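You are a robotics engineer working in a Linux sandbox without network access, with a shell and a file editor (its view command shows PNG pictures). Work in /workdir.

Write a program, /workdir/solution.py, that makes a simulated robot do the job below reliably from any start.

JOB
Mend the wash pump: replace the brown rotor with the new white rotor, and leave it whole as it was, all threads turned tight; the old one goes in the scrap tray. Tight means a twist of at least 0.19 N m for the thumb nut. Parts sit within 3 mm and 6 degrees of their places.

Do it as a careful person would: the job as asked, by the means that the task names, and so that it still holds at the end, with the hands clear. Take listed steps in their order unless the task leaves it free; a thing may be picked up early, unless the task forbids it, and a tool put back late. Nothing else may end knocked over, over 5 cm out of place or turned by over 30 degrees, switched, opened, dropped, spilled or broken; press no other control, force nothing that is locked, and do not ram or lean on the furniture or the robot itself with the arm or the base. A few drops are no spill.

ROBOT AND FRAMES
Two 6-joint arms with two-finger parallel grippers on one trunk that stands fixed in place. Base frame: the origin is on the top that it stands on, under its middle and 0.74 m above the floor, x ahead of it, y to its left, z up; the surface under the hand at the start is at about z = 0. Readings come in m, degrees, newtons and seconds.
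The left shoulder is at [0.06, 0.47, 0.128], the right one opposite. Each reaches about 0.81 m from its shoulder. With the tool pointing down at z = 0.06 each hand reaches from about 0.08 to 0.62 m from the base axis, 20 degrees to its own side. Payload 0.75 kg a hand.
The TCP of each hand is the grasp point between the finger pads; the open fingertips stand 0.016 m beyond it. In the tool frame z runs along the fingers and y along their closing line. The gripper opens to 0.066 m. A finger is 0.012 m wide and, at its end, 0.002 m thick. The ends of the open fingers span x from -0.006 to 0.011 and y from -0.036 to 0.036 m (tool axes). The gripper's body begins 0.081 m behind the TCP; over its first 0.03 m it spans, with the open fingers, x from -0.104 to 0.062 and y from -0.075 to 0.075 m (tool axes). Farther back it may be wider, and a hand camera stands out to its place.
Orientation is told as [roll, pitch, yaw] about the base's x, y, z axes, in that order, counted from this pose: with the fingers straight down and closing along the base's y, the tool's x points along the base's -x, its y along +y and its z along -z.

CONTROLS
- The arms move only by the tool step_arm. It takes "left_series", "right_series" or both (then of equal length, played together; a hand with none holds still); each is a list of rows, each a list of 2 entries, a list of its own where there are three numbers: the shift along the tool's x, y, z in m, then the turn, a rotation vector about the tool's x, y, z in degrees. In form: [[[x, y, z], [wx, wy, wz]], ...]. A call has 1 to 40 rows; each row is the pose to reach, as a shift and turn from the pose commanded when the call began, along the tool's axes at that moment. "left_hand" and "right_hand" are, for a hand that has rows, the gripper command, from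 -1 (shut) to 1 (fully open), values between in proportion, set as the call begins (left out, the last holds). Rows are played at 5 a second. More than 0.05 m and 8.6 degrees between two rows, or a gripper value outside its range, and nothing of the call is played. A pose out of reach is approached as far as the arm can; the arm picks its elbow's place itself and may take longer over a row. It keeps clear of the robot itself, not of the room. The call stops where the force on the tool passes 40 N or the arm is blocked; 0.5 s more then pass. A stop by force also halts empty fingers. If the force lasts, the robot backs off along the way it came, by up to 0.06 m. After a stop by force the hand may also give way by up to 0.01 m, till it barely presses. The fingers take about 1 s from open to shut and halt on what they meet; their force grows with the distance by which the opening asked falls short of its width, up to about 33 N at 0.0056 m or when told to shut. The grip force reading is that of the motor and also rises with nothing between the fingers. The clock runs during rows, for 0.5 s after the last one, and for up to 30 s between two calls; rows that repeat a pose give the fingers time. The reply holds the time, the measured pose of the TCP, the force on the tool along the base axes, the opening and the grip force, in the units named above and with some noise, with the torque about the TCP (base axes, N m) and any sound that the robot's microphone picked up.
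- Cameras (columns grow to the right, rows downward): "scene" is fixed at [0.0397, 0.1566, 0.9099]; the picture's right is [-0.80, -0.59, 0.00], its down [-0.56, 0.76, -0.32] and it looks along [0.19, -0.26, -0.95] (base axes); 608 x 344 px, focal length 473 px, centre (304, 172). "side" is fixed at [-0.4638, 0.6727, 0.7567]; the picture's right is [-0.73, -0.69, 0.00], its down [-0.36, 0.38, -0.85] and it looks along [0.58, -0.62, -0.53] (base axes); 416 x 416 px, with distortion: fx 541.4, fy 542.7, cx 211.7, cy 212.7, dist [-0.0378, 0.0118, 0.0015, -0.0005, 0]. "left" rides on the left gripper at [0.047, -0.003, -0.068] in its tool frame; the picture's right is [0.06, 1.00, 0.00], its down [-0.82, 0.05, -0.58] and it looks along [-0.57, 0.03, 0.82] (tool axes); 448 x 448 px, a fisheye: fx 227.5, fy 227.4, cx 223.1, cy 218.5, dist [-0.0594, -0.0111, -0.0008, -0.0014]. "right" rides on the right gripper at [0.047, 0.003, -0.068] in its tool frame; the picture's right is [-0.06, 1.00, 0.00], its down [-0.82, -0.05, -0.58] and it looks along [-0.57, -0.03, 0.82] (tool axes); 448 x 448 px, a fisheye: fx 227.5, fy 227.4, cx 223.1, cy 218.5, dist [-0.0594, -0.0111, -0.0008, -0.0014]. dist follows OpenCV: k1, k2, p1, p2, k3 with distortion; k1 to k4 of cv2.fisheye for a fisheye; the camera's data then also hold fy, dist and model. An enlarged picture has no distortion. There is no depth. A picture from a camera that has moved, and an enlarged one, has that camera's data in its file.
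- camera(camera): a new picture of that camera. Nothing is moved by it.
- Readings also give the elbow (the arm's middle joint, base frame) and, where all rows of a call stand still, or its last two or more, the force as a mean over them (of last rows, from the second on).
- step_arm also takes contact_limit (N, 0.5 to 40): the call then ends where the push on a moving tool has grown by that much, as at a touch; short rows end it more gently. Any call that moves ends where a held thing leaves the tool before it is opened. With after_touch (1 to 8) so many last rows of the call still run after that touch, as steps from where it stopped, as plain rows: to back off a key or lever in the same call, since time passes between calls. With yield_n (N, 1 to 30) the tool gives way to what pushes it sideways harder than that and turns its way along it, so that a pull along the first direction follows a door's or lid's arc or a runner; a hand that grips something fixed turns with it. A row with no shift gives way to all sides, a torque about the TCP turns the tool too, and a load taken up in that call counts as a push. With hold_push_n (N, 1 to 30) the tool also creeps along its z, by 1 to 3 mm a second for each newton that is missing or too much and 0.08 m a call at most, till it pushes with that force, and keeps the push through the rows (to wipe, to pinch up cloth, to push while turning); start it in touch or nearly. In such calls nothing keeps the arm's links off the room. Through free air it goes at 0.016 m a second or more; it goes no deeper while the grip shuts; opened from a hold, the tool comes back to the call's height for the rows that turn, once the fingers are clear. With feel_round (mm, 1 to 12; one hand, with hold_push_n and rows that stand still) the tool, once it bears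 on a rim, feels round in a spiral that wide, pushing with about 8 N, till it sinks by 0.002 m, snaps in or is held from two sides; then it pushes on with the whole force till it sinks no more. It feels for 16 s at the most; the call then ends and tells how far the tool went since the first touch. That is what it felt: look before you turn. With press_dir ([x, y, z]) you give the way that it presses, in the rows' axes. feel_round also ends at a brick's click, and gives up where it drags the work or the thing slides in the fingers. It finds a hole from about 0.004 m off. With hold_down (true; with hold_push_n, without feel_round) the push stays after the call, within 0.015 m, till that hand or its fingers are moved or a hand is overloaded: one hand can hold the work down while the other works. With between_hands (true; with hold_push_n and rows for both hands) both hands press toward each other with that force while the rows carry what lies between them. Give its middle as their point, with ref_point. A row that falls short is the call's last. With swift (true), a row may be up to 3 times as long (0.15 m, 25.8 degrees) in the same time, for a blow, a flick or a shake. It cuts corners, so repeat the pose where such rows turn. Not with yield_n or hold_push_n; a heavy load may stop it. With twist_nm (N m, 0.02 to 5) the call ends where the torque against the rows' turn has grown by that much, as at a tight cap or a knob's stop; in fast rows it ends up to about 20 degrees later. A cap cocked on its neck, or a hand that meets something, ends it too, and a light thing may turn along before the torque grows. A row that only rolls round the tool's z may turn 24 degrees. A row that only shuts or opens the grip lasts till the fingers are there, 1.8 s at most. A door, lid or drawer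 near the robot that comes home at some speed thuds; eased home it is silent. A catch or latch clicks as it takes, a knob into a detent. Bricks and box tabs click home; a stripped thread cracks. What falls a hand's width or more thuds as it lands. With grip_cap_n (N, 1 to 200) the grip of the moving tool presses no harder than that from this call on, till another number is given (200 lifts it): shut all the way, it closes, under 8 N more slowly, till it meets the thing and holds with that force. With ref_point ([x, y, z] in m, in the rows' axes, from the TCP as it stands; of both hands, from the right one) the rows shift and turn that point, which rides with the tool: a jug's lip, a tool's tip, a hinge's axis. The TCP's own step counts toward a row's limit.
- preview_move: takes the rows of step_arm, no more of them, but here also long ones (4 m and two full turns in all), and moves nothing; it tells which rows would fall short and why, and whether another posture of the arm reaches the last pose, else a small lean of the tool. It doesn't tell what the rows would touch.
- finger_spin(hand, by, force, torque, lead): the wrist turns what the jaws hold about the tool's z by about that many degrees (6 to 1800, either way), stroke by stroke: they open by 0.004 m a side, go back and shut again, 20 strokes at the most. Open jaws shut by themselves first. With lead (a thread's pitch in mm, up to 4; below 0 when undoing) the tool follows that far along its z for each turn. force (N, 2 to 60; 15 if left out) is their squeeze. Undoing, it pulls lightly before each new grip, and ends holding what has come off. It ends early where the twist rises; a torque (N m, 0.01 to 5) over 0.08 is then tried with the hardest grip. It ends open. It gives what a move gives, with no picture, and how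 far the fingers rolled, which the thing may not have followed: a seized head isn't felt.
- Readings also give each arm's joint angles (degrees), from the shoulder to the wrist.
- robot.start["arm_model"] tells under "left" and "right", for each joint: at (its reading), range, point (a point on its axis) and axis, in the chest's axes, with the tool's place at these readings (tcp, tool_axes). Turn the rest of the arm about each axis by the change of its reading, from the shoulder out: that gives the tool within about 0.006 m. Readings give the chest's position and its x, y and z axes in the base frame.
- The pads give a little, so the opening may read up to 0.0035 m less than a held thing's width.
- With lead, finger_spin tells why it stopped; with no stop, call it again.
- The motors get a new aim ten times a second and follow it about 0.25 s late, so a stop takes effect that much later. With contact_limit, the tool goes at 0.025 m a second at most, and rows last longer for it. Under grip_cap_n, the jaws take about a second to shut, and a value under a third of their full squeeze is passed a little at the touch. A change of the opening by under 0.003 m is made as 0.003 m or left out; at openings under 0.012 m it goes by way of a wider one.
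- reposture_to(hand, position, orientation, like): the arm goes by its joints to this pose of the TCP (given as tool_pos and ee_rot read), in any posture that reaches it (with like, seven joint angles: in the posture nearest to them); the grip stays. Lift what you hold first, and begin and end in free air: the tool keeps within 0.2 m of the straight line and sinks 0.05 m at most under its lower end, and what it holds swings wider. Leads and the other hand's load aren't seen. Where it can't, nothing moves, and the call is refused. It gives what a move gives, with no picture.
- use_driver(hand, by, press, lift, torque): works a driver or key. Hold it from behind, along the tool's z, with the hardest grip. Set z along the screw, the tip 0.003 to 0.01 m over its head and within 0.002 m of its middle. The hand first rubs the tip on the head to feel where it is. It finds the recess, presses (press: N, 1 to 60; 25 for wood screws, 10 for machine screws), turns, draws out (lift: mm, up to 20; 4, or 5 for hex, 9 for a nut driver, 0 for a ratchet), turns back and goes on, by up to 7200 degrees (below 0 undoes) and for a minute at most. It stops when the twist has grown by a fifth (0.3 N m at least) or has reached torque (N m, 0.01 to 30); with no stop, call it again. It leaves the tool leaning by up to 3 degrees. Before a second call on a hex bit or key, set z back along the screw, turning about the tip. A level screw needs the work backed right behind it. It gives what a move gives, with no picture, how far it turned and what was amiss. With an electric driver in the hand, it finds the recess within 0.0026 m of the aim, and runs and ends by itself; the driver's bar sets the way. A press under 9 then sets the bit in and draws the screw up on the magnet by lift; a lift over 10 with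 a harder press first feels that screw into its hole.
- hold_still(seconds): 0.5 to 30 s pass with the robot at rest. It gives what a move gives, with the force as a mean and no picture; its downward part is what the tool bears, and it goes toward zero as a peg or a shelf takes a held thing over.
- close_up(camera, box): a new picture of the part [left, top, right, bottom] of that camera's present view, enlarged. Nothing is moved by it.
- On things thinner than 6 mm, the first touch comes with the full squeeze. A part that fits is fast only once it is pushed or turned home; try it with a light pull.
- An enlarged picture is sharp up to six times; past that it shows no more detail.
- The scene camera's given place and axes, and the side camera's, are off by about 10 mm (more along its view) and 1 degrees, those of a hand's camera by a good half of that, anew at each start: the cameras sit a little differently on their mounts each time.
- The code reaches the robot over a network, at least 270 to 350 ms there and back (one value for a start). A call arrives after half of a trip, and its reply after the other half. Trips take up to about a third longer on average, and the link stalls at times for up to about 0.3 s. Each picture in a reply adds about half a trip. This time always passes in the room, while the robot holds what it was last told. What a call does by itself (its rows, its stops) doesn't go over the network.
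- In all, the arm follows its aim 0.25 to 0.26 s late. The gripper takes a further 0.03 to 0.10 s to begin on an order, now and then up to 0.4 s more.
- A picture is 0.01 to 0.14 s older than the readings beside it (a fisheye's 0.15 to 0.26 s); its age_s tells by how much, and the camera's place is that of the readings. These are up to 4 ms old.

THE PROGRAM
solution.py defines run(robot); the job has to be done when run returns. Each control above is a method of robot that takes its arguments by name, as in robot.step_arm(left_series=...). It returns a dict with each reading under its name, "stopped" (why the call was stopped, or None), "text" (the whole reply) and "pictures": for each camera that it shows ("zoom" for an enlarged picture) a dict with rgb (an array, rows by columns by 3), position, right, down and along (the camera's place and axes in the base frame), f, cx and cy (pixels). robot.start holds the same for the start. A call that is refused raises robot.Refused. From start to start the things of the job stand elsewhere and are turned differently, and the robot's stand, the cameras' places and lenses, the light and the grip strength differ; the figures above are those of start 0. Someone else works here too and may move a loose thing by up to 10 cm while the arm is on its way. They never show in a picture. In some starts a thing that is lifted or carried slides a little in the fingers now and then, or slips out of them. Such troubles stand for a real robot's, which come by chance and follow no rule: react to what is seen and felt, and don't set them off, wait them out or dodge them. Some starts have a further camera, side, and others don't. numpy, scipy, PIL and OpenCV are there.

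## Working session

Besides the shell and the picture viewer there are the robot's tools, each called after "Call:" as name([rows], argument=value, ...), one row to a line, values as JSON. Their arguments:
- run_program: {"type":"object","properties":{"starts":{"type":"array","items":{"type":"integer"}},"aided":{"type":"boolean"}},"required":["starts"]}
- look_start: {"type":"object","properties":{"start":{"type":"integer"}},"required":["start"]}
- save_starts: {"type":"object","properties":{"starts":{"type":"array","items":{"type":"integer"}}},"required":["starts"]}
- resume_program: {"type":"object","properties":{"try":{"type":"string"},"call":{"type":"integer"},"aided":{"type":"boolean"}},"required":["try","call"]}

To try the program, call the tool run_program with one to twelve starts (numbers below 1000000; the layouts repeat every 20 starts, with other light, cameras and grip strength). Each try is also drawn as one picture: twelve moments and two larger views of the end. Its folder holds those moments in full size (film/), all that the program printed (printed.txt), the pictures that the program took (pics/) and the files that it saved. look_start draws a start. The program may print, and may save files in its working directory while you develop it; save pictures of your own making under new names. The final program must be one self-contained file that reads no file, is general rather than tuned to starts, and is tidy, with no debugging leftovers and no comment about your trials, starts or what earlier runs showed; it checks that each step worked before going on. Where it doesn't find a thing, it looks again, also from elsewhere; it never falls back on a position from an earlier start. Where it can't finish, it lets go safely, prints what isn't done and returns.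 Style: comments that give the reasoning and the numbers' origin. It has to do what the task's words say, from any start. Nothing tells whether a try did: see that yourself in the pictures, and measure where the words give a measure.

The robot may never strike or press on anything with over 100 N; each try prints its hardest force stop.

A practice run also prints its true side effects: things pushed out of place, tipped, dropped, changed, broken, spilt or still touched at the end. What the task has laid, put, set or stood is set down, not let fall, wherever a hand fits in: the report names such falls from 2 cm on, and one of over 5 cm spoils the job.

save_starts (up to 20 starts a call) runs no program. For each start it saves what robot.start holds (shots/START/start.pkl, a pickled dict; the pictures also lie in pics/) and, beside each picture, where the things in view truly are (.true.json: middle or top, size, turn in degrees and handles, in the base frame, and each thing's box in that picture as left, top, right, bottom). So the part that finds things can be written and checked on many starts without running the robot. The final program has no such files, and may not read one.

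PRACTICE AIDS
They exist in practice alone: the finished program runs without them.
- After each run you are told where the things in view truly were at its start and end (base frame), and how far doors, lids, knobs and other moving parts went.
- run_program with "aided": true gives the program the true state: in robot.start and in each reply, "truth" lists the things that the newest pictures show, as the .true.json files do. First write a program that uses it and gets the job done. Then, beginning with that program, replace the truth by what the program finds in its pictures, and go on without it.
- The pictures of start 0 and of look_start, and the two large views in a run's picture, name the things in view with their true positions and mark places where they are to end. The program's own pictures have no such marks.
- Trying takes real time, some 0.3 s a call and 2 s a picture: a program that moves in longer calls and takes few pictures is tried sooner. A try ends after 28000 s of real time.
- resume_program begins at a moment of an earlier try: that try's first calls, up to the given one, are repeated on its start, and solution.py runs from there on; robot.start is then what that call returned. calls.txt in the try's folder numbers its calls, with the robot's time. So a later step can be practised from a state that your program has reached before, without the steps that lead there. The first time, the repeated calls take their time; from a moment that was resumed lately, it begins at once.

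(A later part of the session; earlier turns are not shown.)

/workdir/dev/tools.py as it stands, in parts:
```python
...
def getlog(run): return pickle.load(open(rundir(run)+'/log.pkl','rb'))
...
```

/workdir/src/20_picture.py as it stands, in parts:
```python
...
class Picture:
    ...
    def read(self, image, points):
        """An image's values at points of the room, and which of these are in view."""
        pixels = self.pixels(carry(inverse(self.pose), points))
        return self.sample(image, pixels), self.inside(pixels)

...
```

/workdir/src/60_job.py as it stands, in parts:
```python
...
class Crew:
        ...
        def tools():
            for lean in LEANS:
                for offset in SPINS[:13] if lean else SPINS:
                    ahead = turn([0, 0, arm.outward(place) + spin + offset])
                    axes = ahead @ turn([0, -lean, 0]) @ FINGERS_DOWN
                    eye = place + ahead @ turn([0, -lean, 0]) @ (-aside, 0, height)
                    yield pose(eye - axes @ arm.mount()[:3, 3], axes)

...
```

Call:
run_program(starts=[1,6,9], aided=true)

```text
start 1: the program ran to its end; ended at 1852 s after 606 calls; force stops 0; side effects: none; picture: runs/014_start1/film.png
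truly, at the start (base frame, m): pump motor middle [0.206, 0.03, 0.055], turned -90.0 degrees; white rotor middle [0.155, -0.1, 0.023], turned -164.0 degrees; diffuser ring middle [0.22, 0.03, 0.071], turned -90.0 degrees; pump housing middle [0.236, 0.03, 0.086], turned -90.0 degrees; thumb nut middle [0.22, 0.082, 0.097], turned -90.0 degrees; thumb nut middle [0.22, -0.022, 0.097], turned -90.0 degrees; brown rotor middle [0.22, 0.03, 0.055], turned -90.0 degrees; scrap top [0.335, -0.171, 0.004], turned -96.0 degrees; scrap tray middle [0.335, -0.171, 0.015], turned -96.0 degrees; leaflet middle [0.594, -0.086, 0.133], turned -83.0 degrees
truly, at the end (base frame, m): pump motor middle [0.206, 0.026, 0.058], turned -90.0 degrees; white rotor middle [0.221, 0.026, 0.058], turned -166.0 degrees; pump housing middle [0.236, 0.023, 0.089], turned -90.0 degrees; thumb nut middle [0.221, 0.074, 0.105], turned -81.0 degrees; thumb nut middle [0.221, -0.03, 0.095], turned 57.0 degrees; brown rotor middle [0.344, -0.16, 0.027], turned -115.0 degrees; scrap top [0.335, -0.171, 0.004], turned -96.0 degrees; scrap tray middle [0.335, -0.171, 0.015], turned -96.0 degrees
269.12 [201.55  92.8   90.79] [-0.02, -0.03, 0.05] 12.4
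#489 do up None -268.93 [201.89  92.7   89.8 ] [0.02, 0.05, 0.06] 12.6
#491 STOP step_arm stopped in row 12 (left hand): the torque grew by the amount asked; the commanded pose is now the measured one
#492 do up stopped in row 12 (left hand): the torque grew by the amount asked; the commanded pose is now the measured one -102.73 [201.89  92.7   89.8 ] [0.01, -0.05, -0.23] 12.6
#494   tight 15 -2.89 -1.11 [-0.03, 0.02, 0.13] 15.7
#496   tight 15 -4.5 -0.61 [0.1, 0.03, 0.05] 13.9
#498   tight 20 -3.99 -0.61 [-0.07, 0.01, 0.09] 18.6
#499 STOP step_arm stopped in row 7 (left hand): the held thing left the tool; the commanded pose is now the measured one
#500   tight 25 -0.46 0.0 [-0.05, -0.01, -0.02] 25.6
#502   tight 200 -3.49 -0.5 [0.0, -0.04, 0.05] 25.7
#504   tight 200 -4.0 -0.51 [0.01, -0.03, 0.01] 25.9
#506 t=1519 STEP 10 screw on the second thumb nut
#510 check second thumb nut [ 56.21 223.06 -96.75  -0.95  -0.46   0.26]
#521 t=1569 lift left second thumb nut
#523 t=1572 seat left
#539 entered second thumb nut [ 0.02  0.08 -0.36 -0.13 -0.03 -0.08]
#542 seated second thumb nut [-0.1  -0.07 -0.1  -0.44 -0.32 -0.09]
#549 check second thumb nut [  0.58  -0.17   0.12  -0.7   -0.59 -20.68]
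#560 do up None -269.71 [195.58 -10.78  95.37] [-0.05, -0.05, 0.09] 12.0
#563 do up None -268.91 [195.92 -11.58  93.77] [-0.08, 0.07, 0.11] 15.7
#569 do up None -269.09 [195.38 -10.9   93.18] [0.11, 0.04, 0.1] 15.8
#572 do up None -268.9 [195.5  -11.19  92.56] [-0.16, 0.1, 0.04] 16.2
#575 do up None -268.91 [195.21 -10.98  91.78] [0.01, 0.02, 0.07] 16.2
#581 do up None -269.21 [196.25 -11.43  90.43] [0.14, 0.08, 0.07] 13.1
#584 do up None -268.82 [195.77 -10.73  90.62] [-0.08, 0.12, 0.07] 15.7
#587 do up None -268.61 [195.98 -10.82  89.68] [0.0, 0.01, 0.17] 14.7
#589 STOP step_arm stopped in row 13 (left hand): the held thing left the tool; the commanded pose is now the measured one
#590 do up stopped in row 13 (left hand): the held thing left the tool; the commanded pose is now the measured one -116.96 [195.98 -10.82  89.68] [-0.03, -0.11, -0.01] 12.3
#592   tight 15 -3.31 -0.7 [-0.05, -0.07, 0.05] 12.9
#594   tight 15 -3.89 -0.79 [-0.04, -0.08, 0.04] 13.0
#596   tight 20 -4.1 -0.69 [0.04, -0.02, 0.09] 13.0
#598   tight 25 -4.2 -0.48 [-0.06, -0.06, 0.07] 12.9
#600   tight 200 -4.0 -0.48 [0.0, -0.01, 0.08] 12.3
#602   tight 200 -3.8 -0.67 [-0.02, 0.0, 0.09] 12.0
#604 t=1844 STEP 11 take the hands away
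real 2349 cpu 51

start 6: the program ran to its end; ended at 1919 s after 613 calls; force stops 0; side effects: none; picture: runs/014_start6/film.png
truly, at the start (base frame, m): pump motor middle [0.206, 0.03, 0.055], turned -90.0 degrees; white rotor middle [0.332, -0.035, 0.023], turned -126.0 degrees; diffuser ring middle [0.22, 0.03, 0.071], turned -90.0 degrees; pump housing middle [0.236, 0.03, 0.086], turned -90.0 degrees; thumb nut middle [0.22, 0.082, 0.097], turned -90.0 degrees; thumb nut middle [0.22, -0.022, 0.097], turned -90.0 degrees; brown rotor middle [0.22, 0.03, 0.055], turned -90.0 degrees; scrap top [0.34, -0.218, 0.004], turned -90.0 degrees; scrap tray middle [0.34, -0.218, 0.015], turned -90.0 degrees; leaflet middle [0.523, 0.112, 0.133], turned -81.0 degrees
truly, at the end (base frame, m): pump motor middle [0.206, 0.026, 0.058], turned -90.0 degrees; white rotor middle [0.221, 0.026, 0.058], turned -112.0 degrees; diffuser ring middle [0.221, 0.023, 0.073], turned -91.0 degrees; pump housing middle [0.237, 0.023, 0.089], turned -90.0 degrees; thumb nut middle [0.221, 0.073, 0.105], turned -52.0 degrees; thumb nut middle [0.221, -0.03, 0.095], turned 71.0 degrees; brown rotor middle [0.339, -0.216, 0.027], turned -120.0 degrees; scrap top [0.34, -0.218, 0.004], turned -90.0 degrees; scrap tray middle [0.34, -0.218, 0.015], turned -90.0 degrees; leaflet middle [0.523, 0.112, 0.133], turned -81.0 degrees
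None -268.5 [201.84  56.26  91.83] [-0.12, 0.03, 0.12] 12.8
#482 do up None -268.81 [201.46  56.57  91.15] [0.06, 0.07, 0.06] 12.5
#485 do up None -268.8 [201.67  56.68  90.56] [-0.09, 0.04, 0.12] 13.3
#490 do up None -269.31 [201.64  56.76  89.72] [0.03, -0.01, 0.08] 12.6
#495 STOP step_arm stopped in row 14 (left hand): the torque grew by the amount asked; the commanded pose is now the measured one
#496 do up stopped in row 14 (left hand): the torque grew by the amount asked; the commanded pose is now the measured one -136.7 [203.08  55.85  90.09] [0.01, 0.0, -0.17] 13.1
#498   tight 15 -2.81 -1.19 [-0.13, 0.04, 0.17] 12.7
#500   tight 15 -4.2 -0.99 [-0.11, 0.0, 0.13] 12.6
#502   tight 20 -4.2 -0.79 [0.12, -0.15, 0.06] 17.9
#504   tight 25 -3.7 -1.08 [0.04, -0.09, 0.06] 24.4
#506   tight 200 -3.6 -1.48 [0.08, 0.16, 0.11] 30.4
#508   tight 200 -4.19 -1.28 [-0.09, -0.11, 0.18] 29.8
#510 t=1566 STEP 10 screw on the second thumb nut
#514 check second thumb nut [-50.67 254.22 -95.17  -0.89  -0.76   0.23]
#524 t=1612 lift left second thumb nut
#526 t=1614 seat left
#544 entered second thumb nut [-0.2  -0.2  -0.09 -0.24 -0.11  0.14]
#547 seated second thumb nut [ 0.23 -0.49 -0.06 -0.62  0.15  0.31]
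#554 check second thumb nut [-0.01 -0.4   0.55 -0.87 -0.37 -6.7 ]
#569 do up None -269.39 [200.92 -47.73  95.53] [0.16, -0.06, 0.1] 12.5
#572 do up None -268.6 [200.96 -47.82  94.73] [-0.14, -0.07, 0.12] 16.1
#575 do up None -268.3 [201.08 -48.15  93.65] [0.12, 0.02, 0.11] 16.3
#578 do up None -268.3 [201.07 -48.47  93.04] [-0.07, 0.1, 0.14] 12.4
#581 do up None -268.59 [200.8  -48.03  92.44] [0.0, 0.08, 0.07] 13.1
#584 do up None -268.4 [200.96 -48.3   91.15] [-0.11, 0.1, 0.14] 12.4
#587 do up None -269.2 [200.96 -48.33  90.47] [-0.05, -0.01, 0.08] 12.4
#594 do up None -269.1 [200.7  -47.94  89.72] [0.2, 0.05, 0.12] 12.7
#596 STOP step_arm stopped in row 12 (left hand): the held thing left the tool; the commanded pose is now the measured one
#597 do up stopped in row 12 (left hand): the held thing left the tool; the commanded pose is now the measured one -98.35 [200.7  -47.94  89.72] [-0.07, -0.04, 0.03] 6.0
#599   tight 15 -3.3 -0.71 [0.08, 0.07, 0.09] 26.0
#601   tight 15 -4.09 -0.6 [-0.08, 0.03, 0.08] 25.8
#603   tight 20 -4.0 -0.61 [0.17, 0.05, 0.1] 25.8
#605   tight 25 -4.3 -0.31 [0.0, -0.06, 0.1] 25.6
#607   tight 200 -3.9 -0.41 [-0.03, 0.06, 0.09] 25.8
#609   tight 200 -3.6 -0.8 [0.02, 0.06, 0.08] 26.0
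#611 t=1911 STEP 11 take the hands away
real 2483 cpu 51

start 9: the program crashed; ended at 699 s after 206 calls; force stops 0; side effects: wj housing is still touched; picture: runs/014_start9/film.png
truly, at the start (base frame, m): pump motor middle [0.155, -0.02, 0.055], turned -90.0 degrees; white rotor middle [0.274, -0.123, 0.023], turned -96.0 degrees; diffuser ring middle [0.17, -0.02, 0.071], turned -90.0 degrees; pump housing middle [0.186, -0.02, 0.086], turned -90.0 degrees; thumb nut middle [0.17, 0.032, 0.097], turned -90.0 degrees; thumb nut middle [0.17, -0.072, 0.097], turned -90.0 degrees; brown rotor middle [0.17, -0.02, 0.055], turned -90.0 degrees; scrap top [0.235, -0.247, 0.004], turned -86.0 degrees; leaflet middle [0.457, -0.06, 0.133], turned -77.0 degrees; scrap tray middle [0.235, -0.247, 0.015], turned -86.0 degrees
truly, at the end (base frame, m): pump motor middle [0.156, -0.02, 0.055], turned -89.0 degrees; white rotor middle [0.274, -0.123, 0.023], turned -96.0 degrees; diffuser ring middle [0.17, -0.02, 0.071], turned -89.0 degrees; pump housing middle [0.186, -0.016, 0.234], turned -90.0 degrees; thumb nut middle [0.181, 0.148, 0.007], turned 81.0 degrees; thumb nut middle [0.245, 0.15, 0.007], turned -66.0 degrees; brown rotor middle [0.17, -0.02, 0.055], turned -89.0 degrees; scrap top [0.235, -0.247, 0.004], turned -86.0 degrees; scrap tray middle [0.235, -0.247, 0.015], turned -86.0 degrees; leaflet middle [0.457, -0.06, 0.133], turned -77.0 degrees
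 97.49] 23.8
#170 t=604 lift left second thumb nut
#186 t=643 STEP 3 take off the housing
#201 t=687 lift left housing
there is no free place for the housing; trying again
#204 t=693 back_off left
there is no free place for the housing; trying again
#205 t=696 back_off left
there is no free place for the housing; trying again
#206 t=699 back_off left
real 830 cpu 26
Traceback (most recent call last):
  File "solution.py", line 1543, in move_part
    put(arm)
    ~~~^^^^^
  File "solution.py", line 1424, in park
    raise Trouble(f"there is no free place for the {part.name}")
<run_path>.Trouble: there is no free place for the housing

During handling of the above exception, another exception occurred:

Traceback (most recent call last):
  File "solution.py", line 1673, in run
    try: _run2(r if RESUME else robot)
         ~~~~~^^^^^^^^^^^^^^^^^^^^^^^^
  File "solution.py", line 1634, in run
    try: _run(robot)
         ~~~~^^^^^^^
  File "solution.py", line 1594, in run
    step()
    ~~~~^^
  File "solution.py", line 1661, in g
    SNAPS.append((i,OFFSET+max(0,len(LOG)-1),_snap(self))); note(f't={self.link.readings["clock"]:.0f} STEP {i}',name); return f()
                                                                                                                               ~^^
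  File "solution.py", line 1550, in take_off
    self.move_part(part, lambda part: not self.on_pump(part), self.park)
    ~~~~~~~~~~~~~~^^^^^^^^^^^^^^^^^^^^^^^^^^^^^^^^^^^^^^^^^^^^^^^^^^^^^^
  File "solution.py", line 1546, in move_part
    self.back_off(self.working)
    ~~~~~~~~~~~~~^^^^^^^^^^^^^^
  File "solution.py", line 1625, in g
    note(f't={self.link.readings["clock"]:.0f}',name,*[getattr(x,'name',getattr(x,'side','')) for x in a]); return f(self,*a,**k)
                                                                                                                   ~^^^^^^^^^^^^^
  File "solution.py", line 1526, in back_off
    arm.glide(raised(arm.tool, 40), 30)
    ~~~~~~~~~^^^^^^^^^^^^^^^^^^^^^^^^^^
  File "solution.py", line 853, in glide
    angles = self.angles_for(target)
  File "solution.py", line 739, in angles_for
    raise Trouble(f"a place is out of the {self.side} arm's reach")
<run_path>.Trouble: a place is out of the left arm's reach
```

```bash
cd /workdir && cat > dev/tt.py <<'E'
# tt.py RUNDIR a b names... : truth per call
exec(open('/workdir/dev/tools.py').read())
LOG=getlog(sys.argv[1]); a,b=int(sys.argv[2]),int(sys.argv[3]); names=sys.argv[4:]
for n in range(a,min(b,len(LOG))):
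    name,k,r=LOG[n]; t=r.get('truth')
    if 'left_tool_pos' not in r: continue
    T=(t['things'] if isinstance(t,dict) else t) if t else []
    side='right' if 'right_series' in k else 'left'
    print(n,name[:5],len(k.get(side+'_series',[])),f"{r['clock']:.0f}",1000*np.array(r[side+'_tool_pos']),r[side+'_ee_rot'][2],'w',round(1000*r[side+'_width'],1),'g',r[side+'_grip_force'],'F',r[side+'_contact_force'],'Tz',r[side+'_torque'][2],'|',
      ' '.join(f"{x['name'][-5:]}{np.rint(1000*np.array(x['centre'])).astype(int)} y{x['yaw']:.0f} t{x['tilt']}" for x in T if any(m in x['name'] for m in names) and x.get('centre',[0,0,0])[2]>0.03), 'STOP' if r.get('stopped') else '')
E
python dev/tt.py /workdir/runs/014_start6 486 512 motor nut;  python dev/tt.py /workdir/runs/014_start6 586 613 motor nut
```

```text
486 step_ 18 1485 [217.6  85.  115.1] 70.7 w 33.6 g 0.0 F [-0.2, 0.2, 0.3] Tz -0.06 | motor[205  31  55] y-90 t0 b nut[220  82  98] y-36 t0 
487 step_ 23 1490 [216.9  85.  112.7] 71.3 w 33.6 g 0.0 F [1.2, -5.4, 0.0] Tz -0.01 | motor[205  31  55] y-90 t0 b nut[220  82  98] y-36 t0 
488 step_ 23 1496 [216.7  85.7 114.5] 71.4 w 33.6 g 0.0 F [-0.3, 0.6, -1.3] Tz 0.04 | motor[205  31  55] y-90 t0 b nut[220  82  98] y-36 t0 
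489 step_ 20 1504 [217.9  85.5 114.1] 162.0 w 23.6 g 12.6 F [0.8, -2.2, 0.8] Tz 0.08 | motor[205  31  55] y-90 t0 b nut[220  82  97] y55 t0 
491 step_ 18 1509 [217.4  86.5 114.1] 70.7 w 33.6 g 0.1 F [0.9, -1.4, 0.6] Tz -0.04 | motor[205  31  55] y-90 t0 b nut[220  82  97] y55 t0 
492 step_ 23 1514 [217.4  86.4 112.3] 71.5 w 33.6 g 0.0 F [1.7, -3.4, -0.4] Tz -0.01 | motor[205  31  55] y-90 t0 b nut[220  82  97] y55 t0 
493 step_ 23 1520 [216.4  85.1 115.2] 71.4 w 33.6 g 0.0 F [-2.6, 2.6, -0.3] Tz -0.01 | motor[205  31  55] y-90 t0 b nut[220  82  97] y55 t0 
494 step_ 23 1525 [216.3  86.  112.8] 71.5 w 33.6 g 0.1 F [-0.9, 0.4, -0.6] Tz 0.04 | motor[205  31  55] y-90 t0 b nut[220  82  97] y55 t0 
495 step_ 20 1532 [216.4  89.1 112.6] -65.3 w 23.7 g 13.1 F [0.1, -0.7, 1.1] Tz -0.17 | motor[205  30  55] y-91 t0 b nut[221  82  97] y-58 t0 STOP
497 step_ 10 1535 [216.5  89.  112.6] -68.1 w 23.6 g 12.3 F [-0.5, 1.8, 0.3] Tz 0.19 | motor[205  30  55] y-91 t0 b nut[221  82  97] y-58 t0 
498 hold_ 0 1537 [216.5  89.  112.6] -68.1 w 23.6 g 12.7 F [-1.5, 1.9, 0.3] Tz 0.17 | motor[205  30  55] y-91 t0 b nut[221  82  97] y-58 t0 
499 step_ 10 1540 [216.6  89.1 112.6] -72.2 w 23.6 g 12.4 F [-1.6, 2.9, -0.2] Tz 0.19 | motor[205  30  55] y-91 t0 b nut[221  82  97] y-58 t0 
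500 hold_ 0 1542 [216.6  89.1 112.6] -72.3 w 23.6 g 12.6 F [-1.5, 1.8, -0.3] Tz 0.13 | motor[205  30  55] y-91 t0 b nut[221  82  97] y-58 t0 
501 step_ 10 1545 [217.   89.8 112.4] -76.0 w 22.9 g 17.4 F [0.8, -1.6, 2.8] Tz 0.11 | motor[205  30  55] y-91 t0 b nut[221  82  97] y-58 t0 
502 hold_ 0 1546 [217.   89.9 112.4] -76.5 w 22.9 g 17.9 F [1.0, -0.6, -0.1] Tz 0.06 | motor[205  30  55] y-91 t0 b nut[221  82  97] y-58 t0 
503 step_ 10 1549 [217.6  90.6 112.6] -80.0 w 22.2 g 24.0 F [0.9, 2.0, 1.1] Tz 0.11 | motor[206  30  55] y-91 t0 b nut[221  82  97] y-58 t0 
504 hold_ 0 1551 [217.7  90.6 112.6] -80.2 w 22.1 g 24.4 F [0.8, 0.5, 1.1] Tz 0.06 | motor[206  30  55] y-91 t0 b nut[221  82  97] y-58 t0 
505 step_ 10 1554 [217.8  91.4 112.4] -83.7 w 21.6 g 31.4 F [0.6, 1.0, 1.7] Tz 0.17 | motor[206  30  55] y-91 t0 b nut[221  82  97] y-58 t0 
506 hold_ 0 1556 [217.8  91.5 112.4] -83.8 w 21.6 g 30.4 F [1.4, -1.3, 2.1] Tz 0.11 | motor[206  30  55] y-91 t0 b nut[221  82  97] y-58 t0 
507 step_ 10 1559 [218.   92.1 112.6] -87.8 w 21.3 g 29.8 F [-0.7, 5.6, -0.2] Tz 0.21 | motor[206  30  55] y-91 t0 b nut[221  82  97] y-58 t0 
508 hold_ 0 1561 [218.1  92.  112.7] -88.0 w 21.1 g 29.8 F [-0.4, 4.3, 0.0] Tz 0.18 | motor[206  30  55] y-91 t0 b nut[221  82  97] y-58 t0 
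509 step_ 8 1563 [217.8  91.3 112.9] -88.0 w 35.2 g 0.1 F [-1.6, 3.1, -0.5] Tz 0.08 | motor[205  30  55] y-91 t0 b nut[221  82  97] y-58 t0 
510 step_ 7 1566 [215.6  92.2 140.9] -87.8 w 35.2 g 0.1 F [-1.9, 2.8, -2.0] Tz 0.03 | motor[205  30  55] y-91 t0 b nut[221  82  97] y-58 t0 
511 step_ 8 1569 [216.6  91.9 142.2] -87.9 w 66.0 g 0.0 F [-0.7, 2.8, -1.9] Tz -0.01 | motor[205  30  55] y-91 t0 b nut[221  82  97] y-58 t0 
586 step_ 20 1833 [218.2 -19.2 115.4] 156.3 w 23.6 g 12.4 F [0.2, -0.7, 0.5] Tz 0.08 | motor[205  30  55] y-90 t0 b nut[220  81  97] y-58 t0 b nut[219 -23  98] y-10 t0 
588 step_ 18 1838 [218.4 -19.8 117.3] 65.6 w 33.6 g 0.0 F [0.4, -0.9, 0.6] Tz -0.06 | motor[205  30  55] y-90 t0 b nut[220  81  97] y-58 t0 b nut[219 -23  98] y-10 t0 
589 step_ 23 1844 [217.3 -19.3 114.5] 65.9 w 33.6 g 0.2 F [0.5, -0.1, -0.6] Tz 0.04 | motor[205  30  55] y-90 t0 b nut[220  81  97] y-58 t0 b nut[219 -23  98] y-10 t0 
590 step_ 23 1849 [216.8 -18.  112.8] 66.0 w 33.6 g 0.1 F [-1.4, 3.1, -2.0] Tz 0.0 | motor[205  30  55] y-90 t0 b nut[220  81  97] y-58 t0 b nut[219 -23  98] y-10 t0 
591 step_ 23 1855 [217.3 -19.8 113.4] 66.1 w 33.6 g 0.0 F [0.7, -3.5, 0.6] Tz -0.02 | motor[205  30  55] y-90 t0 b nut[220  81  97] y-58 t0 b nut[219 -23  98] y-10 t0 
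592 step_ 23 1860 [218.3 -18.9 114.7] 66.1 w 33.6 g 0.0 F [0.8, -0.4, -0.3] Tz -0.01 | motor[205  30  55] y-90 t0 b nut[220  81  97] y-58 t0 b nut[219 -23  98] y-10 t0 
593 step_ 20 1866 [217.3 -18.6 114. ] 156.9 w 23.7 g 12.7 F [0.1, -6.1, 4.7] Tz 0.12 | motor[206  30  55] y-91 t0 b nut[221  82  97] y-57 t0 b nut[219 -22  97] y81 t0 
595 step_ 18 1872 [218.1 -19.2 113.8] 65.3 w 33.8 g 0.1 F [1.5, -2.4, 0.8] Tz -0.09 | motor[206  30  55] y-91 t0 b nut[221  82  97] y-53 t0 b nut[219 -22  97] y82 t0 
596 step_ 20 1876 [209.2 -16.1 113.2] -33.2 w 0.0 g 6.0 F [-0.5, 4.4, -0.4] Tz 0.03 | motor[207  26  59] y-90 t6 b nut[222  73 106] y-52 t6 b nut[222 -30  95] y71 t6 STOP
598 step_ 10 1880 [208.7 -15.8 113.1] -36.5 w 0.0 g 25.7 F [0.1, 3.3, 1.6] Tz 0.09 | motor[206  26  59] y-90 t6 b nut[221  73 105] y-52 t6 b nut[221 -30  95] y71 t6 
599 hold_ 0 1882 [208.6 -15.6 113. ] -36.5 w 0.0 g 26.0 F [-0.5, 2.3, 2.2] Tz 0.09 | motor[206  26  58] y-90 t6 b nut[221  73 105] y-52 t6 b nut[221 -30  95] y71 t6 
600 step_ 10 1885 [208.6 -15.4 113. ] -40.6 w 0.0 g 26.1 F [-2.2, 8.8, -1.2] Tz 0.1 | motor[206  26  58] y-90 t6 b nut[221  73 105] y-52 t6 b nut[221 -30  95] y71 t6 
601 hold_ 0 1886 [208.6 -15.4 113. ] -40.6 w 0.0 g 25.8 F [-2.8, 8.8, -1.4] Tz 0.08 | motor[206  26  58] y-90 t6 b nut[221  73 105] y-52 t6 b nut[221 -30  95] y71 t6 
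602 step_ 10 1890 [208.6 -16.  113.8] -44.5 w 0.0 g 25.0 F [-2.1, 6.4, -0.4] Tz 0.09 | motor[206  26  58] y-90 t6 b nut[221  73 105] y-52 t6 b nut[221 -30  95] y71 t6 
603 hold_ 0 1892 [208.6 -16.  113.7] -44.6 w 0.0 g 25.8 F [0.8, 0.9, 3.0] Tz 0.1 | motor[206  26  58] y-90 t6 b nut[221  73 105] y-52 t6 b nut[221 -30  95] y71 t6 
604 step_ 10 1894 [208.5 -15.9 113.6] -48.5 w 0.0 g 25.5 F [-1.8, 4.4, 2.7] Tz 0.09 | motor[206  26  58] y-90 t6 b nut[221  73 105] y-52 t6 b nut[221 -30  95] y71 t6 
605 hold_ 0 1896 [208.4 -15.9 113.6] -48.9 w 0.0 g 25.6 F [-1.6, 4.7, 0.6] Tz 0.1 | motor[206  26  58] y-90 t6 b nut[221  73 105] y-52 t6 b nut[221 -30  95] y71 t6 
606 step_ 10 1899 [208.5 -15.7 113.6] -52.7 w 0.0 g 25.8 F [-1.5, 5.1, 1.4] Tz 0.09 | motor[206  26  58] y-90 t6 b nut[221  73 105] y-52 t6 b nut[221 -30  95] y71 t6 
607 hold_ 0 1901 [208.4 -15.7 113.6] -52.8 w 0.0 g 25.8 F [-1.5, 4.9, 2.1] Tz 0.09 | motor[206  26  58] y-90 t6 b nut[221  73 105] y-52 t6 b nut[221 -30  94] y71 t6 
608 step_ 10 1904 [208.4 -15.6 113.6] -56.4 w 0.0 g 26.1 F [-1.9, 3.9, 1.9] Tz 0.13 | motor[206  26  58] y-90 t6 b nut[221  73 105] y-52 t6 b nut[221 -30  94] y71 t6 
609 hold_ 0 1906 [208.4 -15.6 113.6] -56.4 w 0.0 g 26.0 F [-1.1, 3.1, 2.7] Tz 0.08 | motor[206  26  58] y-90 t6 b nut[221  73 105] y-52 t6 b nut[221 -30  94] y71 t6 
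610 step_ 8 1909 [207.8 -17.  114.8] -56.6 w 34.9 g 0.0 F [-1.8, 6.6, -1.4] Tz 0.04 | motor[206  26  58] y-90 t6 b nut[221  73 105] y-52 t6 b nut[221 -30  95] y71 t6 
611 step_ 7 1911 [206.5 -18.  142. ] -57.1 w 34.9 g 0.1 F [1.2, -6.0, -0.5] Tz 0.09 | motor[206  26  58] y-90 t6 b nut[221  73 105] y-52 t6 b nut[221 -30  95] y71 t6 
612 step_ 20 1916 [275.5 358.5 237.6] -10.8 w 34.9 g 0.0 F [3.6, -2.7, 2.1] Tz 0.08 | motor[206  26  58] y-90 t6 b nut[221  73 105] y-52 t6 b nut[221 -30  95] y71 t6 
```

```bash
cd /workdir && sed -n '/STEP 5/,/STEP 10/p' runs/014_start6/printed.txt | grep -v 'tight\|do up'; grep STEP runs/014_start1/printed.txt; grep -v 'STEP\|undo\|do up\|tight' runs/014_start1/printed.txt
```

```text
#220 t=656 STEP 5 put the brown rotor in the scrap tray
#222 t=663 calibrate right
#257 t=746 lift right brown rotor
#276 t=792 STEP 6 put in the white rotor
#277 t=792 identify right white rotor 
#280 t=796 identify right white rotor 
#284 t=808 identify left white rotor 
#289 t=818 identify right white rotor 
#293 check white rotor [112.72 -64.63 -31.94   0.24   0.05  -0.05]
#304 t=870 lift right white rotor
#306 t=873 seat right
#319 entered white rotor [ 0.09 -0.08 25.91  0.06 -0.05  0.14]
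#322 seated white rotor [-0.02  1.3   0.53  0.41  0.03  0.05]
#331 check white rotor [-0.12 -0.06 -0.04 -0.59 -0.03 14.42]
#331 t=952 STEP 7 put in the diffuser ring
#334 check diffuser ring [ 79.25 154.36 -57.9   -0.23  -0.04   0.73]
#341 t=981 lift left diffuser ring
#343 t=983 seat left
#355 entered diffuser ring [ 0.21  0.73 14.03  0.2  -0.02 -0.03]
#358 seated diffuser ring [ 0.81 -0.66 -0.15 -0.19 -0.1  -0.1 ]
#365 check diffuser ring [ 0.61 -0.95 -0.08 -0.28 -0.05 -0.78]
#365 t=1047 STEP 8 put in the housing
#368 check housing [ 49.3  266.07 -58.35   0.19  -0.39  -0.16]
#378 t=1095 lift left housing
#380 t=1098 seat left
#396 entered housing [-0.1   1.45 36.17  0.24  0.08  0.09]
#399 seated housing [ 0.88 -0.4   0.09 -0.05 -0.16  0.05]
#406 check housing [ 0.76 -0.79 -0.21 -0.18 -0.42  0.21]
#406 t=1188 STEP 9 screw on the first thumb nut
#409 check first thumb nut [ -1.13 116.67 -94.9   -0.87  -0.87  -0.08]
#419 t=1236 lift left first thumb nut
#421 t=1238 seat left
#436 entered first thumb nut [ 0.24 -0.05 -0.09 -0.31 -0.02  0.3 ]
#439 seated first thumb nut [-0.04 -0.21 -0.5  -0.66 -0.31  0.39]
#446 check first thumb nut [ -0.17   0.33   0.68  -0.54  -0.62 -37.92]
#495 STOP step_arm stopped in row 14 (left hand): the torque grew by the amount asked; the commanded pose is now the measured one
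#510 t=1566 STEP 10 screw on the second thumb nut
#-1 t=0 STEP 0 find the pump
#22 t=44 STEP 1 take off the first thumb nut
#85 t=232 STEP 2 take off the second thumb nut
#160 t=493 STEP 3 take off the housing
#194 t=596 STEP 4 take off the diffuser ring
#225 t=678 STEP 5 put the brown rotor in the scrap tray
#277 t=797 STEP 6 put in the white rotor
#335 t=966 STEP 7 put in the diffuser ring
#373 t=1084 STEP 8 put in the housing
#414 t=1221 STEP 9 screw on the first thumb nut
#506 t=1519 STEP 10 screw on the second thumb nut
#604 t=1844 STEP 11 take the hands away
#3 t=8 calibrate left
#69 t=194 lift left first thumb nut
#144 t=454 lift left second thumb nut
#179 t=559 lift left housing
#210 t=643 lift left diffuser ring
#226 t=684 calibrate right
#258 t=752 lift right brown rotor
#279 t=804 identify left white rotor 
#285 t=819 identify right white rotor 
#288 t=826 identify right white rotor 
#294 t=839 identify right white rotor 
#298 check white rotor [ -64.87 -129.43  -31.48    0.39    0.12    2.66]
#306 t=874 lift right white rotor
#308 t=877 seat right
#323 entered white rotor [ 0.6  -0.54 27.26  0.09  0.01  0.01]
#326 seated white rotor [ 0.81  0.64  1.37  0.38 -0.35 -0.06]
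#335 check white rotor [ 0.56  0.11 -0.07 -0.6  -0.21 -0.57]
#338 check diffuser ring [ 21.88 233.29 -58.46  -0.07   0.01   0.81]
#347 t=1006 lift left diffuser ring
#349 t=1009 seat left
#363 entered diffuser ring [-0.15  0.39 13.   -0.04  0.12  0.17]
#366 seated diffuser ring [-0.31 -1.23  0.23 -0.23  0.04 -0.9 ]
#373 check diffuser ring [ 0.17 -1.13 -0.29 -0.26 -0.01 -0.98]
#376 check housing [131.7  255.03 -59.62   0.07  -0.34   0.6 ]
#388 t=1142 lift left housing
#390 t=1145 seat left
#404 entered housing [-0.17  0.78 37.26  0.12 -0.03 -0.18]
#407 seated housing [-1.01 -0.97  0.5  -0.45  0.01 -0.11]
#414 check housing [-0.39 -0.38 -0.04 -0.23  0.03 -0.04]
#417 check first thumb nut [ -7.32 115.31 -94.6   -0.28  -0.03   0.28]
#425 t=1256 lift left first thumb nut
#427 t=1259 seat left
#443 entered first thumb nut [ 0.03 -0.13  0.02 -0.09 -0.01 -0.22]
#446 seated first thumb nut [ 0.08 -0.87 -0.22 -0.39 -0.28  0.05]
#453 check first thumb nut [  0.7   -0.3    0.42  -0.41  -0.87 -36.53]
#491 STOP step_arm stopped in row 12 (left hand): the torque grew by the amount asked; the commanded pose is now the measured one
#499 STOP step_arm stopped in row 7 (left hand): the held thing left the tool; the commanded pose is now the measured one
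#510 check second thumb nut [ 56.21 223.06 -96.75  -0.95  -0.46   0.26]
#521 t=1569 lift left second thumb nut
#523 t=1572 seat left
#539 entered second thumb nut [ 0.02  0.08 -0.36 -0.13 -0.03 -0.08]
#542 seated second thumb nut [-0.1  -0.07 -0.1  -0.44 -0.32 -0.09]
#549 check second thumb nut [  0.58  -0.17   0.12  -0.7   -0.59 -20.68]
#589 STOP step_arm stopped in row 13 (left hand): the held thing left the tool; the commanded pose is now the measured one
real 2349 cpu 51
```

View /workdir/runs/014_start6/film.png

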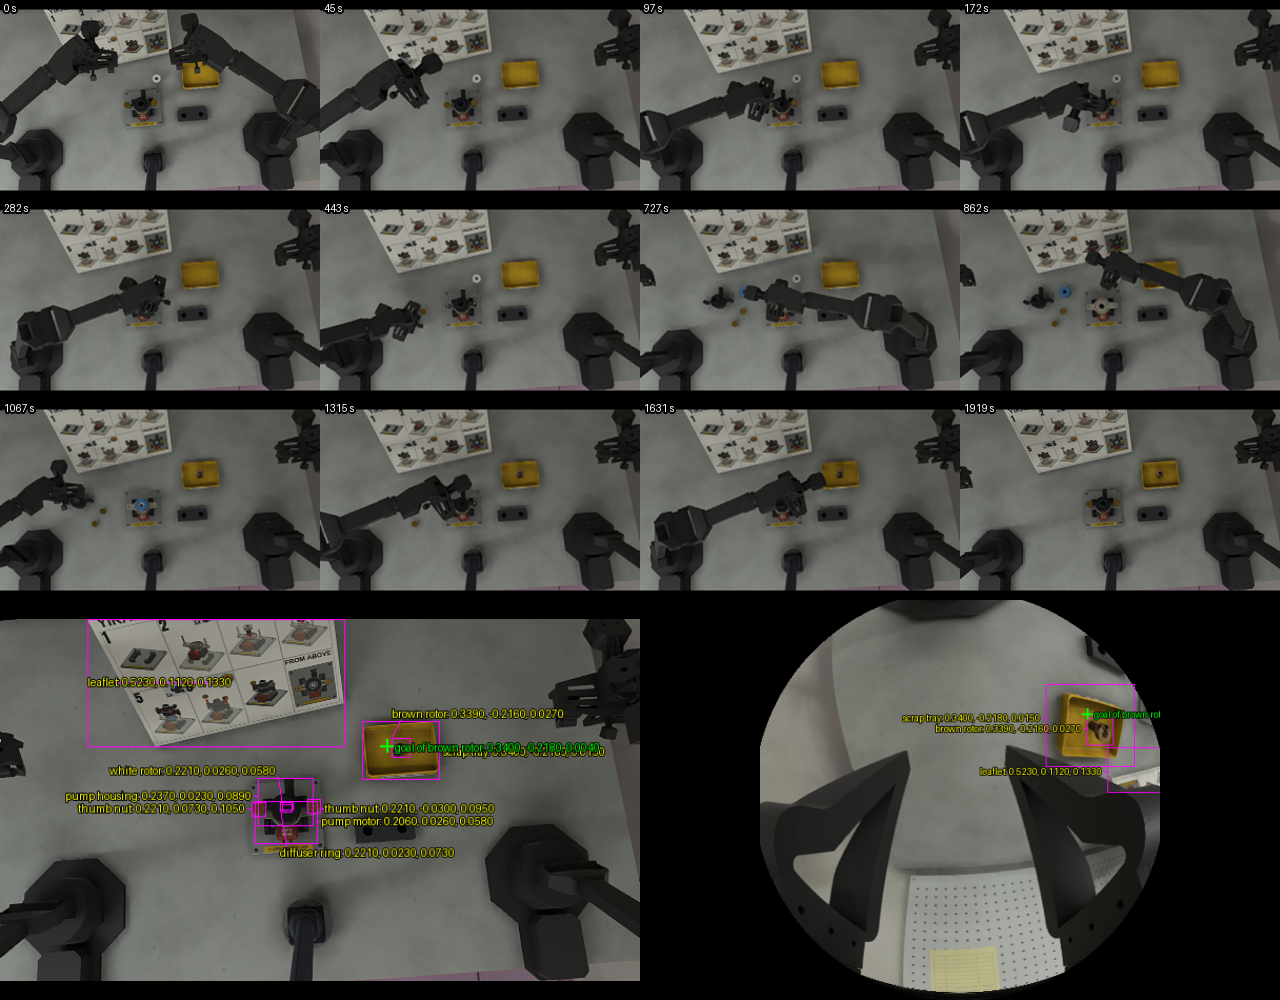

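```bash
cd /workdir && python - <<'E'
exec(open('/workdir/dev/tools.py').read())
for run,a in (('014_start6',480),('014_start1',480)):
    LOG=getlog('/workdir/runs/'+run); last=None; print(run)
    for n in range(a,len(LOG)):
        t=LOG[n][2].get('truth')
        if not t: continue
        T=t['things'] if isinstance(t,dict) else t
        m=[x for x in T if x['name']=='pump motor']; u=[x for x in T if x['name']=='thumb nut' and x['centre'][1]>0.06 and x['centre'][2]>0.05]
        if m and u:
            cur=(u[0]['yaw'],m[0]['yaw'],m[0]['tilt'])
            if cur!=last: print(n,LOG[n][2].get('clock'),cur,end='; ')
            last=cur
    print()
print(LOG[491][2]['text']); print(u[0])
E
python dev/tt.py /workdir/runs/014_start1 487 506 motor nut;  python dev/tt.py /workdir/runs/014_start1 585 592 motor nut; grep -l finger_spin runs/*/calls.txt
```

```text
014_start6
480 1460.0 (142.0, -91.0, 0); 481 1466.6 (-126.0, -90.0, 0); 482 None (-127.0, -90.0, 0); 484 1479.8 (-36.0, -90.0, 0); 489 1503.8 (55.0, -90.0, 0); 495 1532.0 (-58.0, -91.0, 0); 570 1771.2 (-58.0, -90.0, 0); 571 1776.8 (-58.0, -91.0, 0); 574 1788.6 (-58.0, -90.0, 0); 577 1799.3 (-57.0, -90.0, 0); 586 1833.2 (-58.0, -90.0, 0); 593 1866.5 (-57.0, -91.0, 0); 594 None (-54.0, -91.0, 0); 595 1871.7 (-53.0, -91.0, 0); 596 1876.4 (-52.0, -90.0, 6); 
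014_start1
480 1441.1 (51.0, -90.0, 0); 482 1452.0 (142.0, -90.0, 0); 485 1462.8 (-127.0, -90.0, 0); 488 1474.6 (-36.0, -90.0, 0); 489 None (-37.0, -90.0, 0); 491 1484.8 (-84.0, -90.0, 2); 493 1488.2 (-85.0, -91.0, 1); 495 1493.3 (-85.0, -91.0, 0); 499 1502.7 (-82.0, -91.0, 0); 562 1700.8 (-81.0, -90.0, 0); 568 1728.2 (-82.0, -91.0, 0); 580 1777.1 (-81.0, -90.0, 0); 583 1788.1 (-82.0, -91.0, 0); 589 1809.8 (-81.0, -90.0, 6); 
clock: 1484.8
left_tool_pos: [0.2086, 0.0868, 0.116]
left_ee_rot: [-2.4, 3.0, -36.2]
left_contact_force: [-0.7, 0.5, 0.6]
left_torque: [0.01, -0.05, -0.23]
left_width: 0.0163
left_grip_force: 12.6
left_joint angles: [67.0, 13.8, 0.0, 93.7, 3.8, 74.0, 29.7]
left_elbow: [0.1101, 0.3511, 0.4051]
right_tool_pos: [0.3045, -0.4627, 0.2411]
right_ee_rot: [-0.8, -3.5, 3.9]
right_contact_force: [-0.2, 0.4, -0.7]
right_torque: [0.01, 0.02, -0.01]
right_width: 0.0445
right_grip_force: 0.0
right_joint angles: [2.3, -24.0, 0.0, 111.3, -0.7, 89.2, -1.6]
right_elbow: [-0.0069, -0.473, 0.4258]
left joints allow a turn about the tool's z of: [200.0, -140.0]
chest position: [0.0003, 0.0001, 0.1279]
chest axes: [[1.0, 0.0, 0.0], [0.0, 1.0, 0.0], [0.0, 0.0, 1.0]]
stopped in row 12 (left hand): the torque grew by the amount asked; the commanded pose is now the measured one
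{'name': 'thumb nut', 'centre': [0.221, 0.074, 0.105], 'size': [0.025, 0.025, 0.014], 'yaw': -81.0, 'tilt': 6, 'foot_top_z': [0.097, 0.113]}
487 step_ 18 1468 [217.1  80.6 116.4] 66.7 w 33.6 g 0.1 F [1.1, -2.0, 0.1] Tz -0.07 | motor[206  31  55] y-90 t0 b nut[220  83  98] y-127 t0 
488 step_ 20 1475 [217.4  80.6 115.9] 157.7 w 23.7 g 12.6 F [2.1, -1.3, -0.1] Tz 0.06 | motor[206  30  55] y-90 t0 b nut[220  82  97] y-36 t0 
490 step_ 18 1480 [216.9  80.6 116. ] 66.7 w 33.6 g 0.1 F [0.3, -0.5, -0.8] Tz -0.02 | motor[206  30  55] y-90 t0 b nut[220  82  97] y-37 t0 
491 step_ 20 1485 [208.6  86.8 116. ] -36.2 w 16.3 g 12.6 F [-0.7, 0.5, 0.6] Tz -0.23 | motor[206  29  56] y-90 t2 b nut[222  81  98] y-84 t2 STOP
493 step_ 10 1488 [207.4  87.4 116. ] -38.9 w 16.0 g 15.2 F [-2.2, 2.9, 0.9] Tz 0.22 | motor[206  30  56] y-91 t1 b nut[221  81  98] y-85 t1 
494 hold_ 0 1490 [207.3  87.5 115.8] -39.1 w 15.7 g 15.7 F [-2.4, 4.4, 1.1] Tz 0.13 | motor[206  30  56] y-91 t1 b nut[221  81  98] y-85 t1 
495 step_ 10 1493 [207.2  88.9 115.6] -43.5 w 14.1 g 13.8 F [-2.2, 4.0, 2.4] Tz 0.05 | motor[206  30  55] y-91 t0 b nut[221  81  98] y-85 t0 
496 hold_ 0 1495 [207.2  88.9 115.6] -43.6 w 14.1 g 13.9 F [-2.4, 4.2, 2.8] Tz 0.05 | motor[206  30  55] y-91 t0 b nut[221  81  98] y-85 t0 
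497 step_ 10 1498 [207.6  90.1 115.3] -47.6 w 12.2 g 19.3 F [-4.0, 8.5, 2.2] Tz 0.12 | motor[206  30  55] y-91 t0 b nut[221  81  98] y-85 t0 
498 hold_ 0 1500 [207.6  90.1 115.4] -47.6 w 12.2 g 18.6 F [-3.6, 8.5, 2.5] Tz 0.09 | motor[206  30  55] y-91 t0 b nut[221  81  98] y-85 t0 
499 step_ 10 1503 [206.2  92.5 116.8] -48.1 w 0.0 g 25.3 F [-0.2, 1.6, 0.4] Tz -0.07 | motor[206  30  55] y-91 t0 b nut[221  82  97] y-82 t0 STOP
500 hold_ 0 1505 [206.2  92.5 116.8] -48.1 w 0.0 g 25.6 F [-1.0, 2.7, -0.1] Tz -0.02 | motor[206  30  55] y-91 t0 b nut[221  82  97] y-82 t0 
501 step_ 10 1507 [206.3  92.5 116.8] -51.5 w 0.0 g 25.6 F [-0.4, 2.5, -0.2] Tz 0.07 | motor[206  30  55] y-91 t0 b nut[221  82  97] y-82 t0 
502 hold_ 0 1509 [206.3  92.5 116.9] -51.6 w 0.0 g 25.7 F [-1.1, 2.3, 0.0] Tz 0.05 | motor[206  30  55] y-91 t0 b nut[221  82  97] y-82 t0 
503 step_ 10 1512 [206.4  92.6 116.8] -55.6 w 0.0 g 25.7 F [-0.6, 3.3, 0.4] Tz 0.07 | motor[206  30  55] y-91 t0 b nut[221  82  97] y-82 t0 
504 hold_ 0 1514 [206.4  92.6 116.8] -55.6 w 0.0 g 25.9 F [-1.5, 2.3, 0.1] Tz 0.01 | motor[206  30  55] y-91 t0 b nut[221  82  97] y-82 t0 
505 step_ 8 1517 [206.3  91.6 116.6] -55.6 w 34.9 g 0.1 F [-0.2, 0.5, 0.9] Tz -0.01 | motor[206  30  55] y-91 t0 b nut[221  82  97] y-82 t0 
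585 step_ 18 1793 [216.6 -21.3 117.4] 61.5 w 33.3 g 0.1 F [-1.2, 3.9, -0.8] Tz -0.08 | motor[206  30  55] y-91 t0 b nut[221  82  97] y-82 t0 b nut[219 -22  98] y-27 t0 
586 step_ 20 1800 [216.3 -21.7 116.9] 152.8 w 23.7 g 14.7 F [-1.4, 3.8, 0.2] Tz 0.17 | motor[206  30  55] y-91 t0 b nut[221  82  97] y-82 t0 b nut[220 -22  97] y78 t0 
588 step_ 18 1805 [216.3 -22.1 116.1] 61.4 w 33.6 g 0.1 F [1.8, -3.1, 0.5] Tz -0.02 | motor[206  30  55] y-91 t0 b nut[221  82  97] y-82 t0 b nut[220 -22  97] y78 t0 
589 step_ 20 1810 [210.1 -16.9 114.9] -55.7 w 0.0 g 12.3 F [-1.1, 3.9, 0.6] Tz -0.01 | motor[206  26  59] y-90 t6 b nut[221  73 106] y-81 t6 b nut[221 -30  95] y57 t6 STOP
591 step_ 10 1813 [210.2 -16.6 114.8] -59.0 w 0.0 g 12.3 F [-0.6, 2.7, 1.2] Tz 0.09 | motor[206  26  58] y-90 t6 b nut[221  73 106] y-81 t6 b nut[221 -30  95] y57 t6 
runs/008_start1/calls.txt
```

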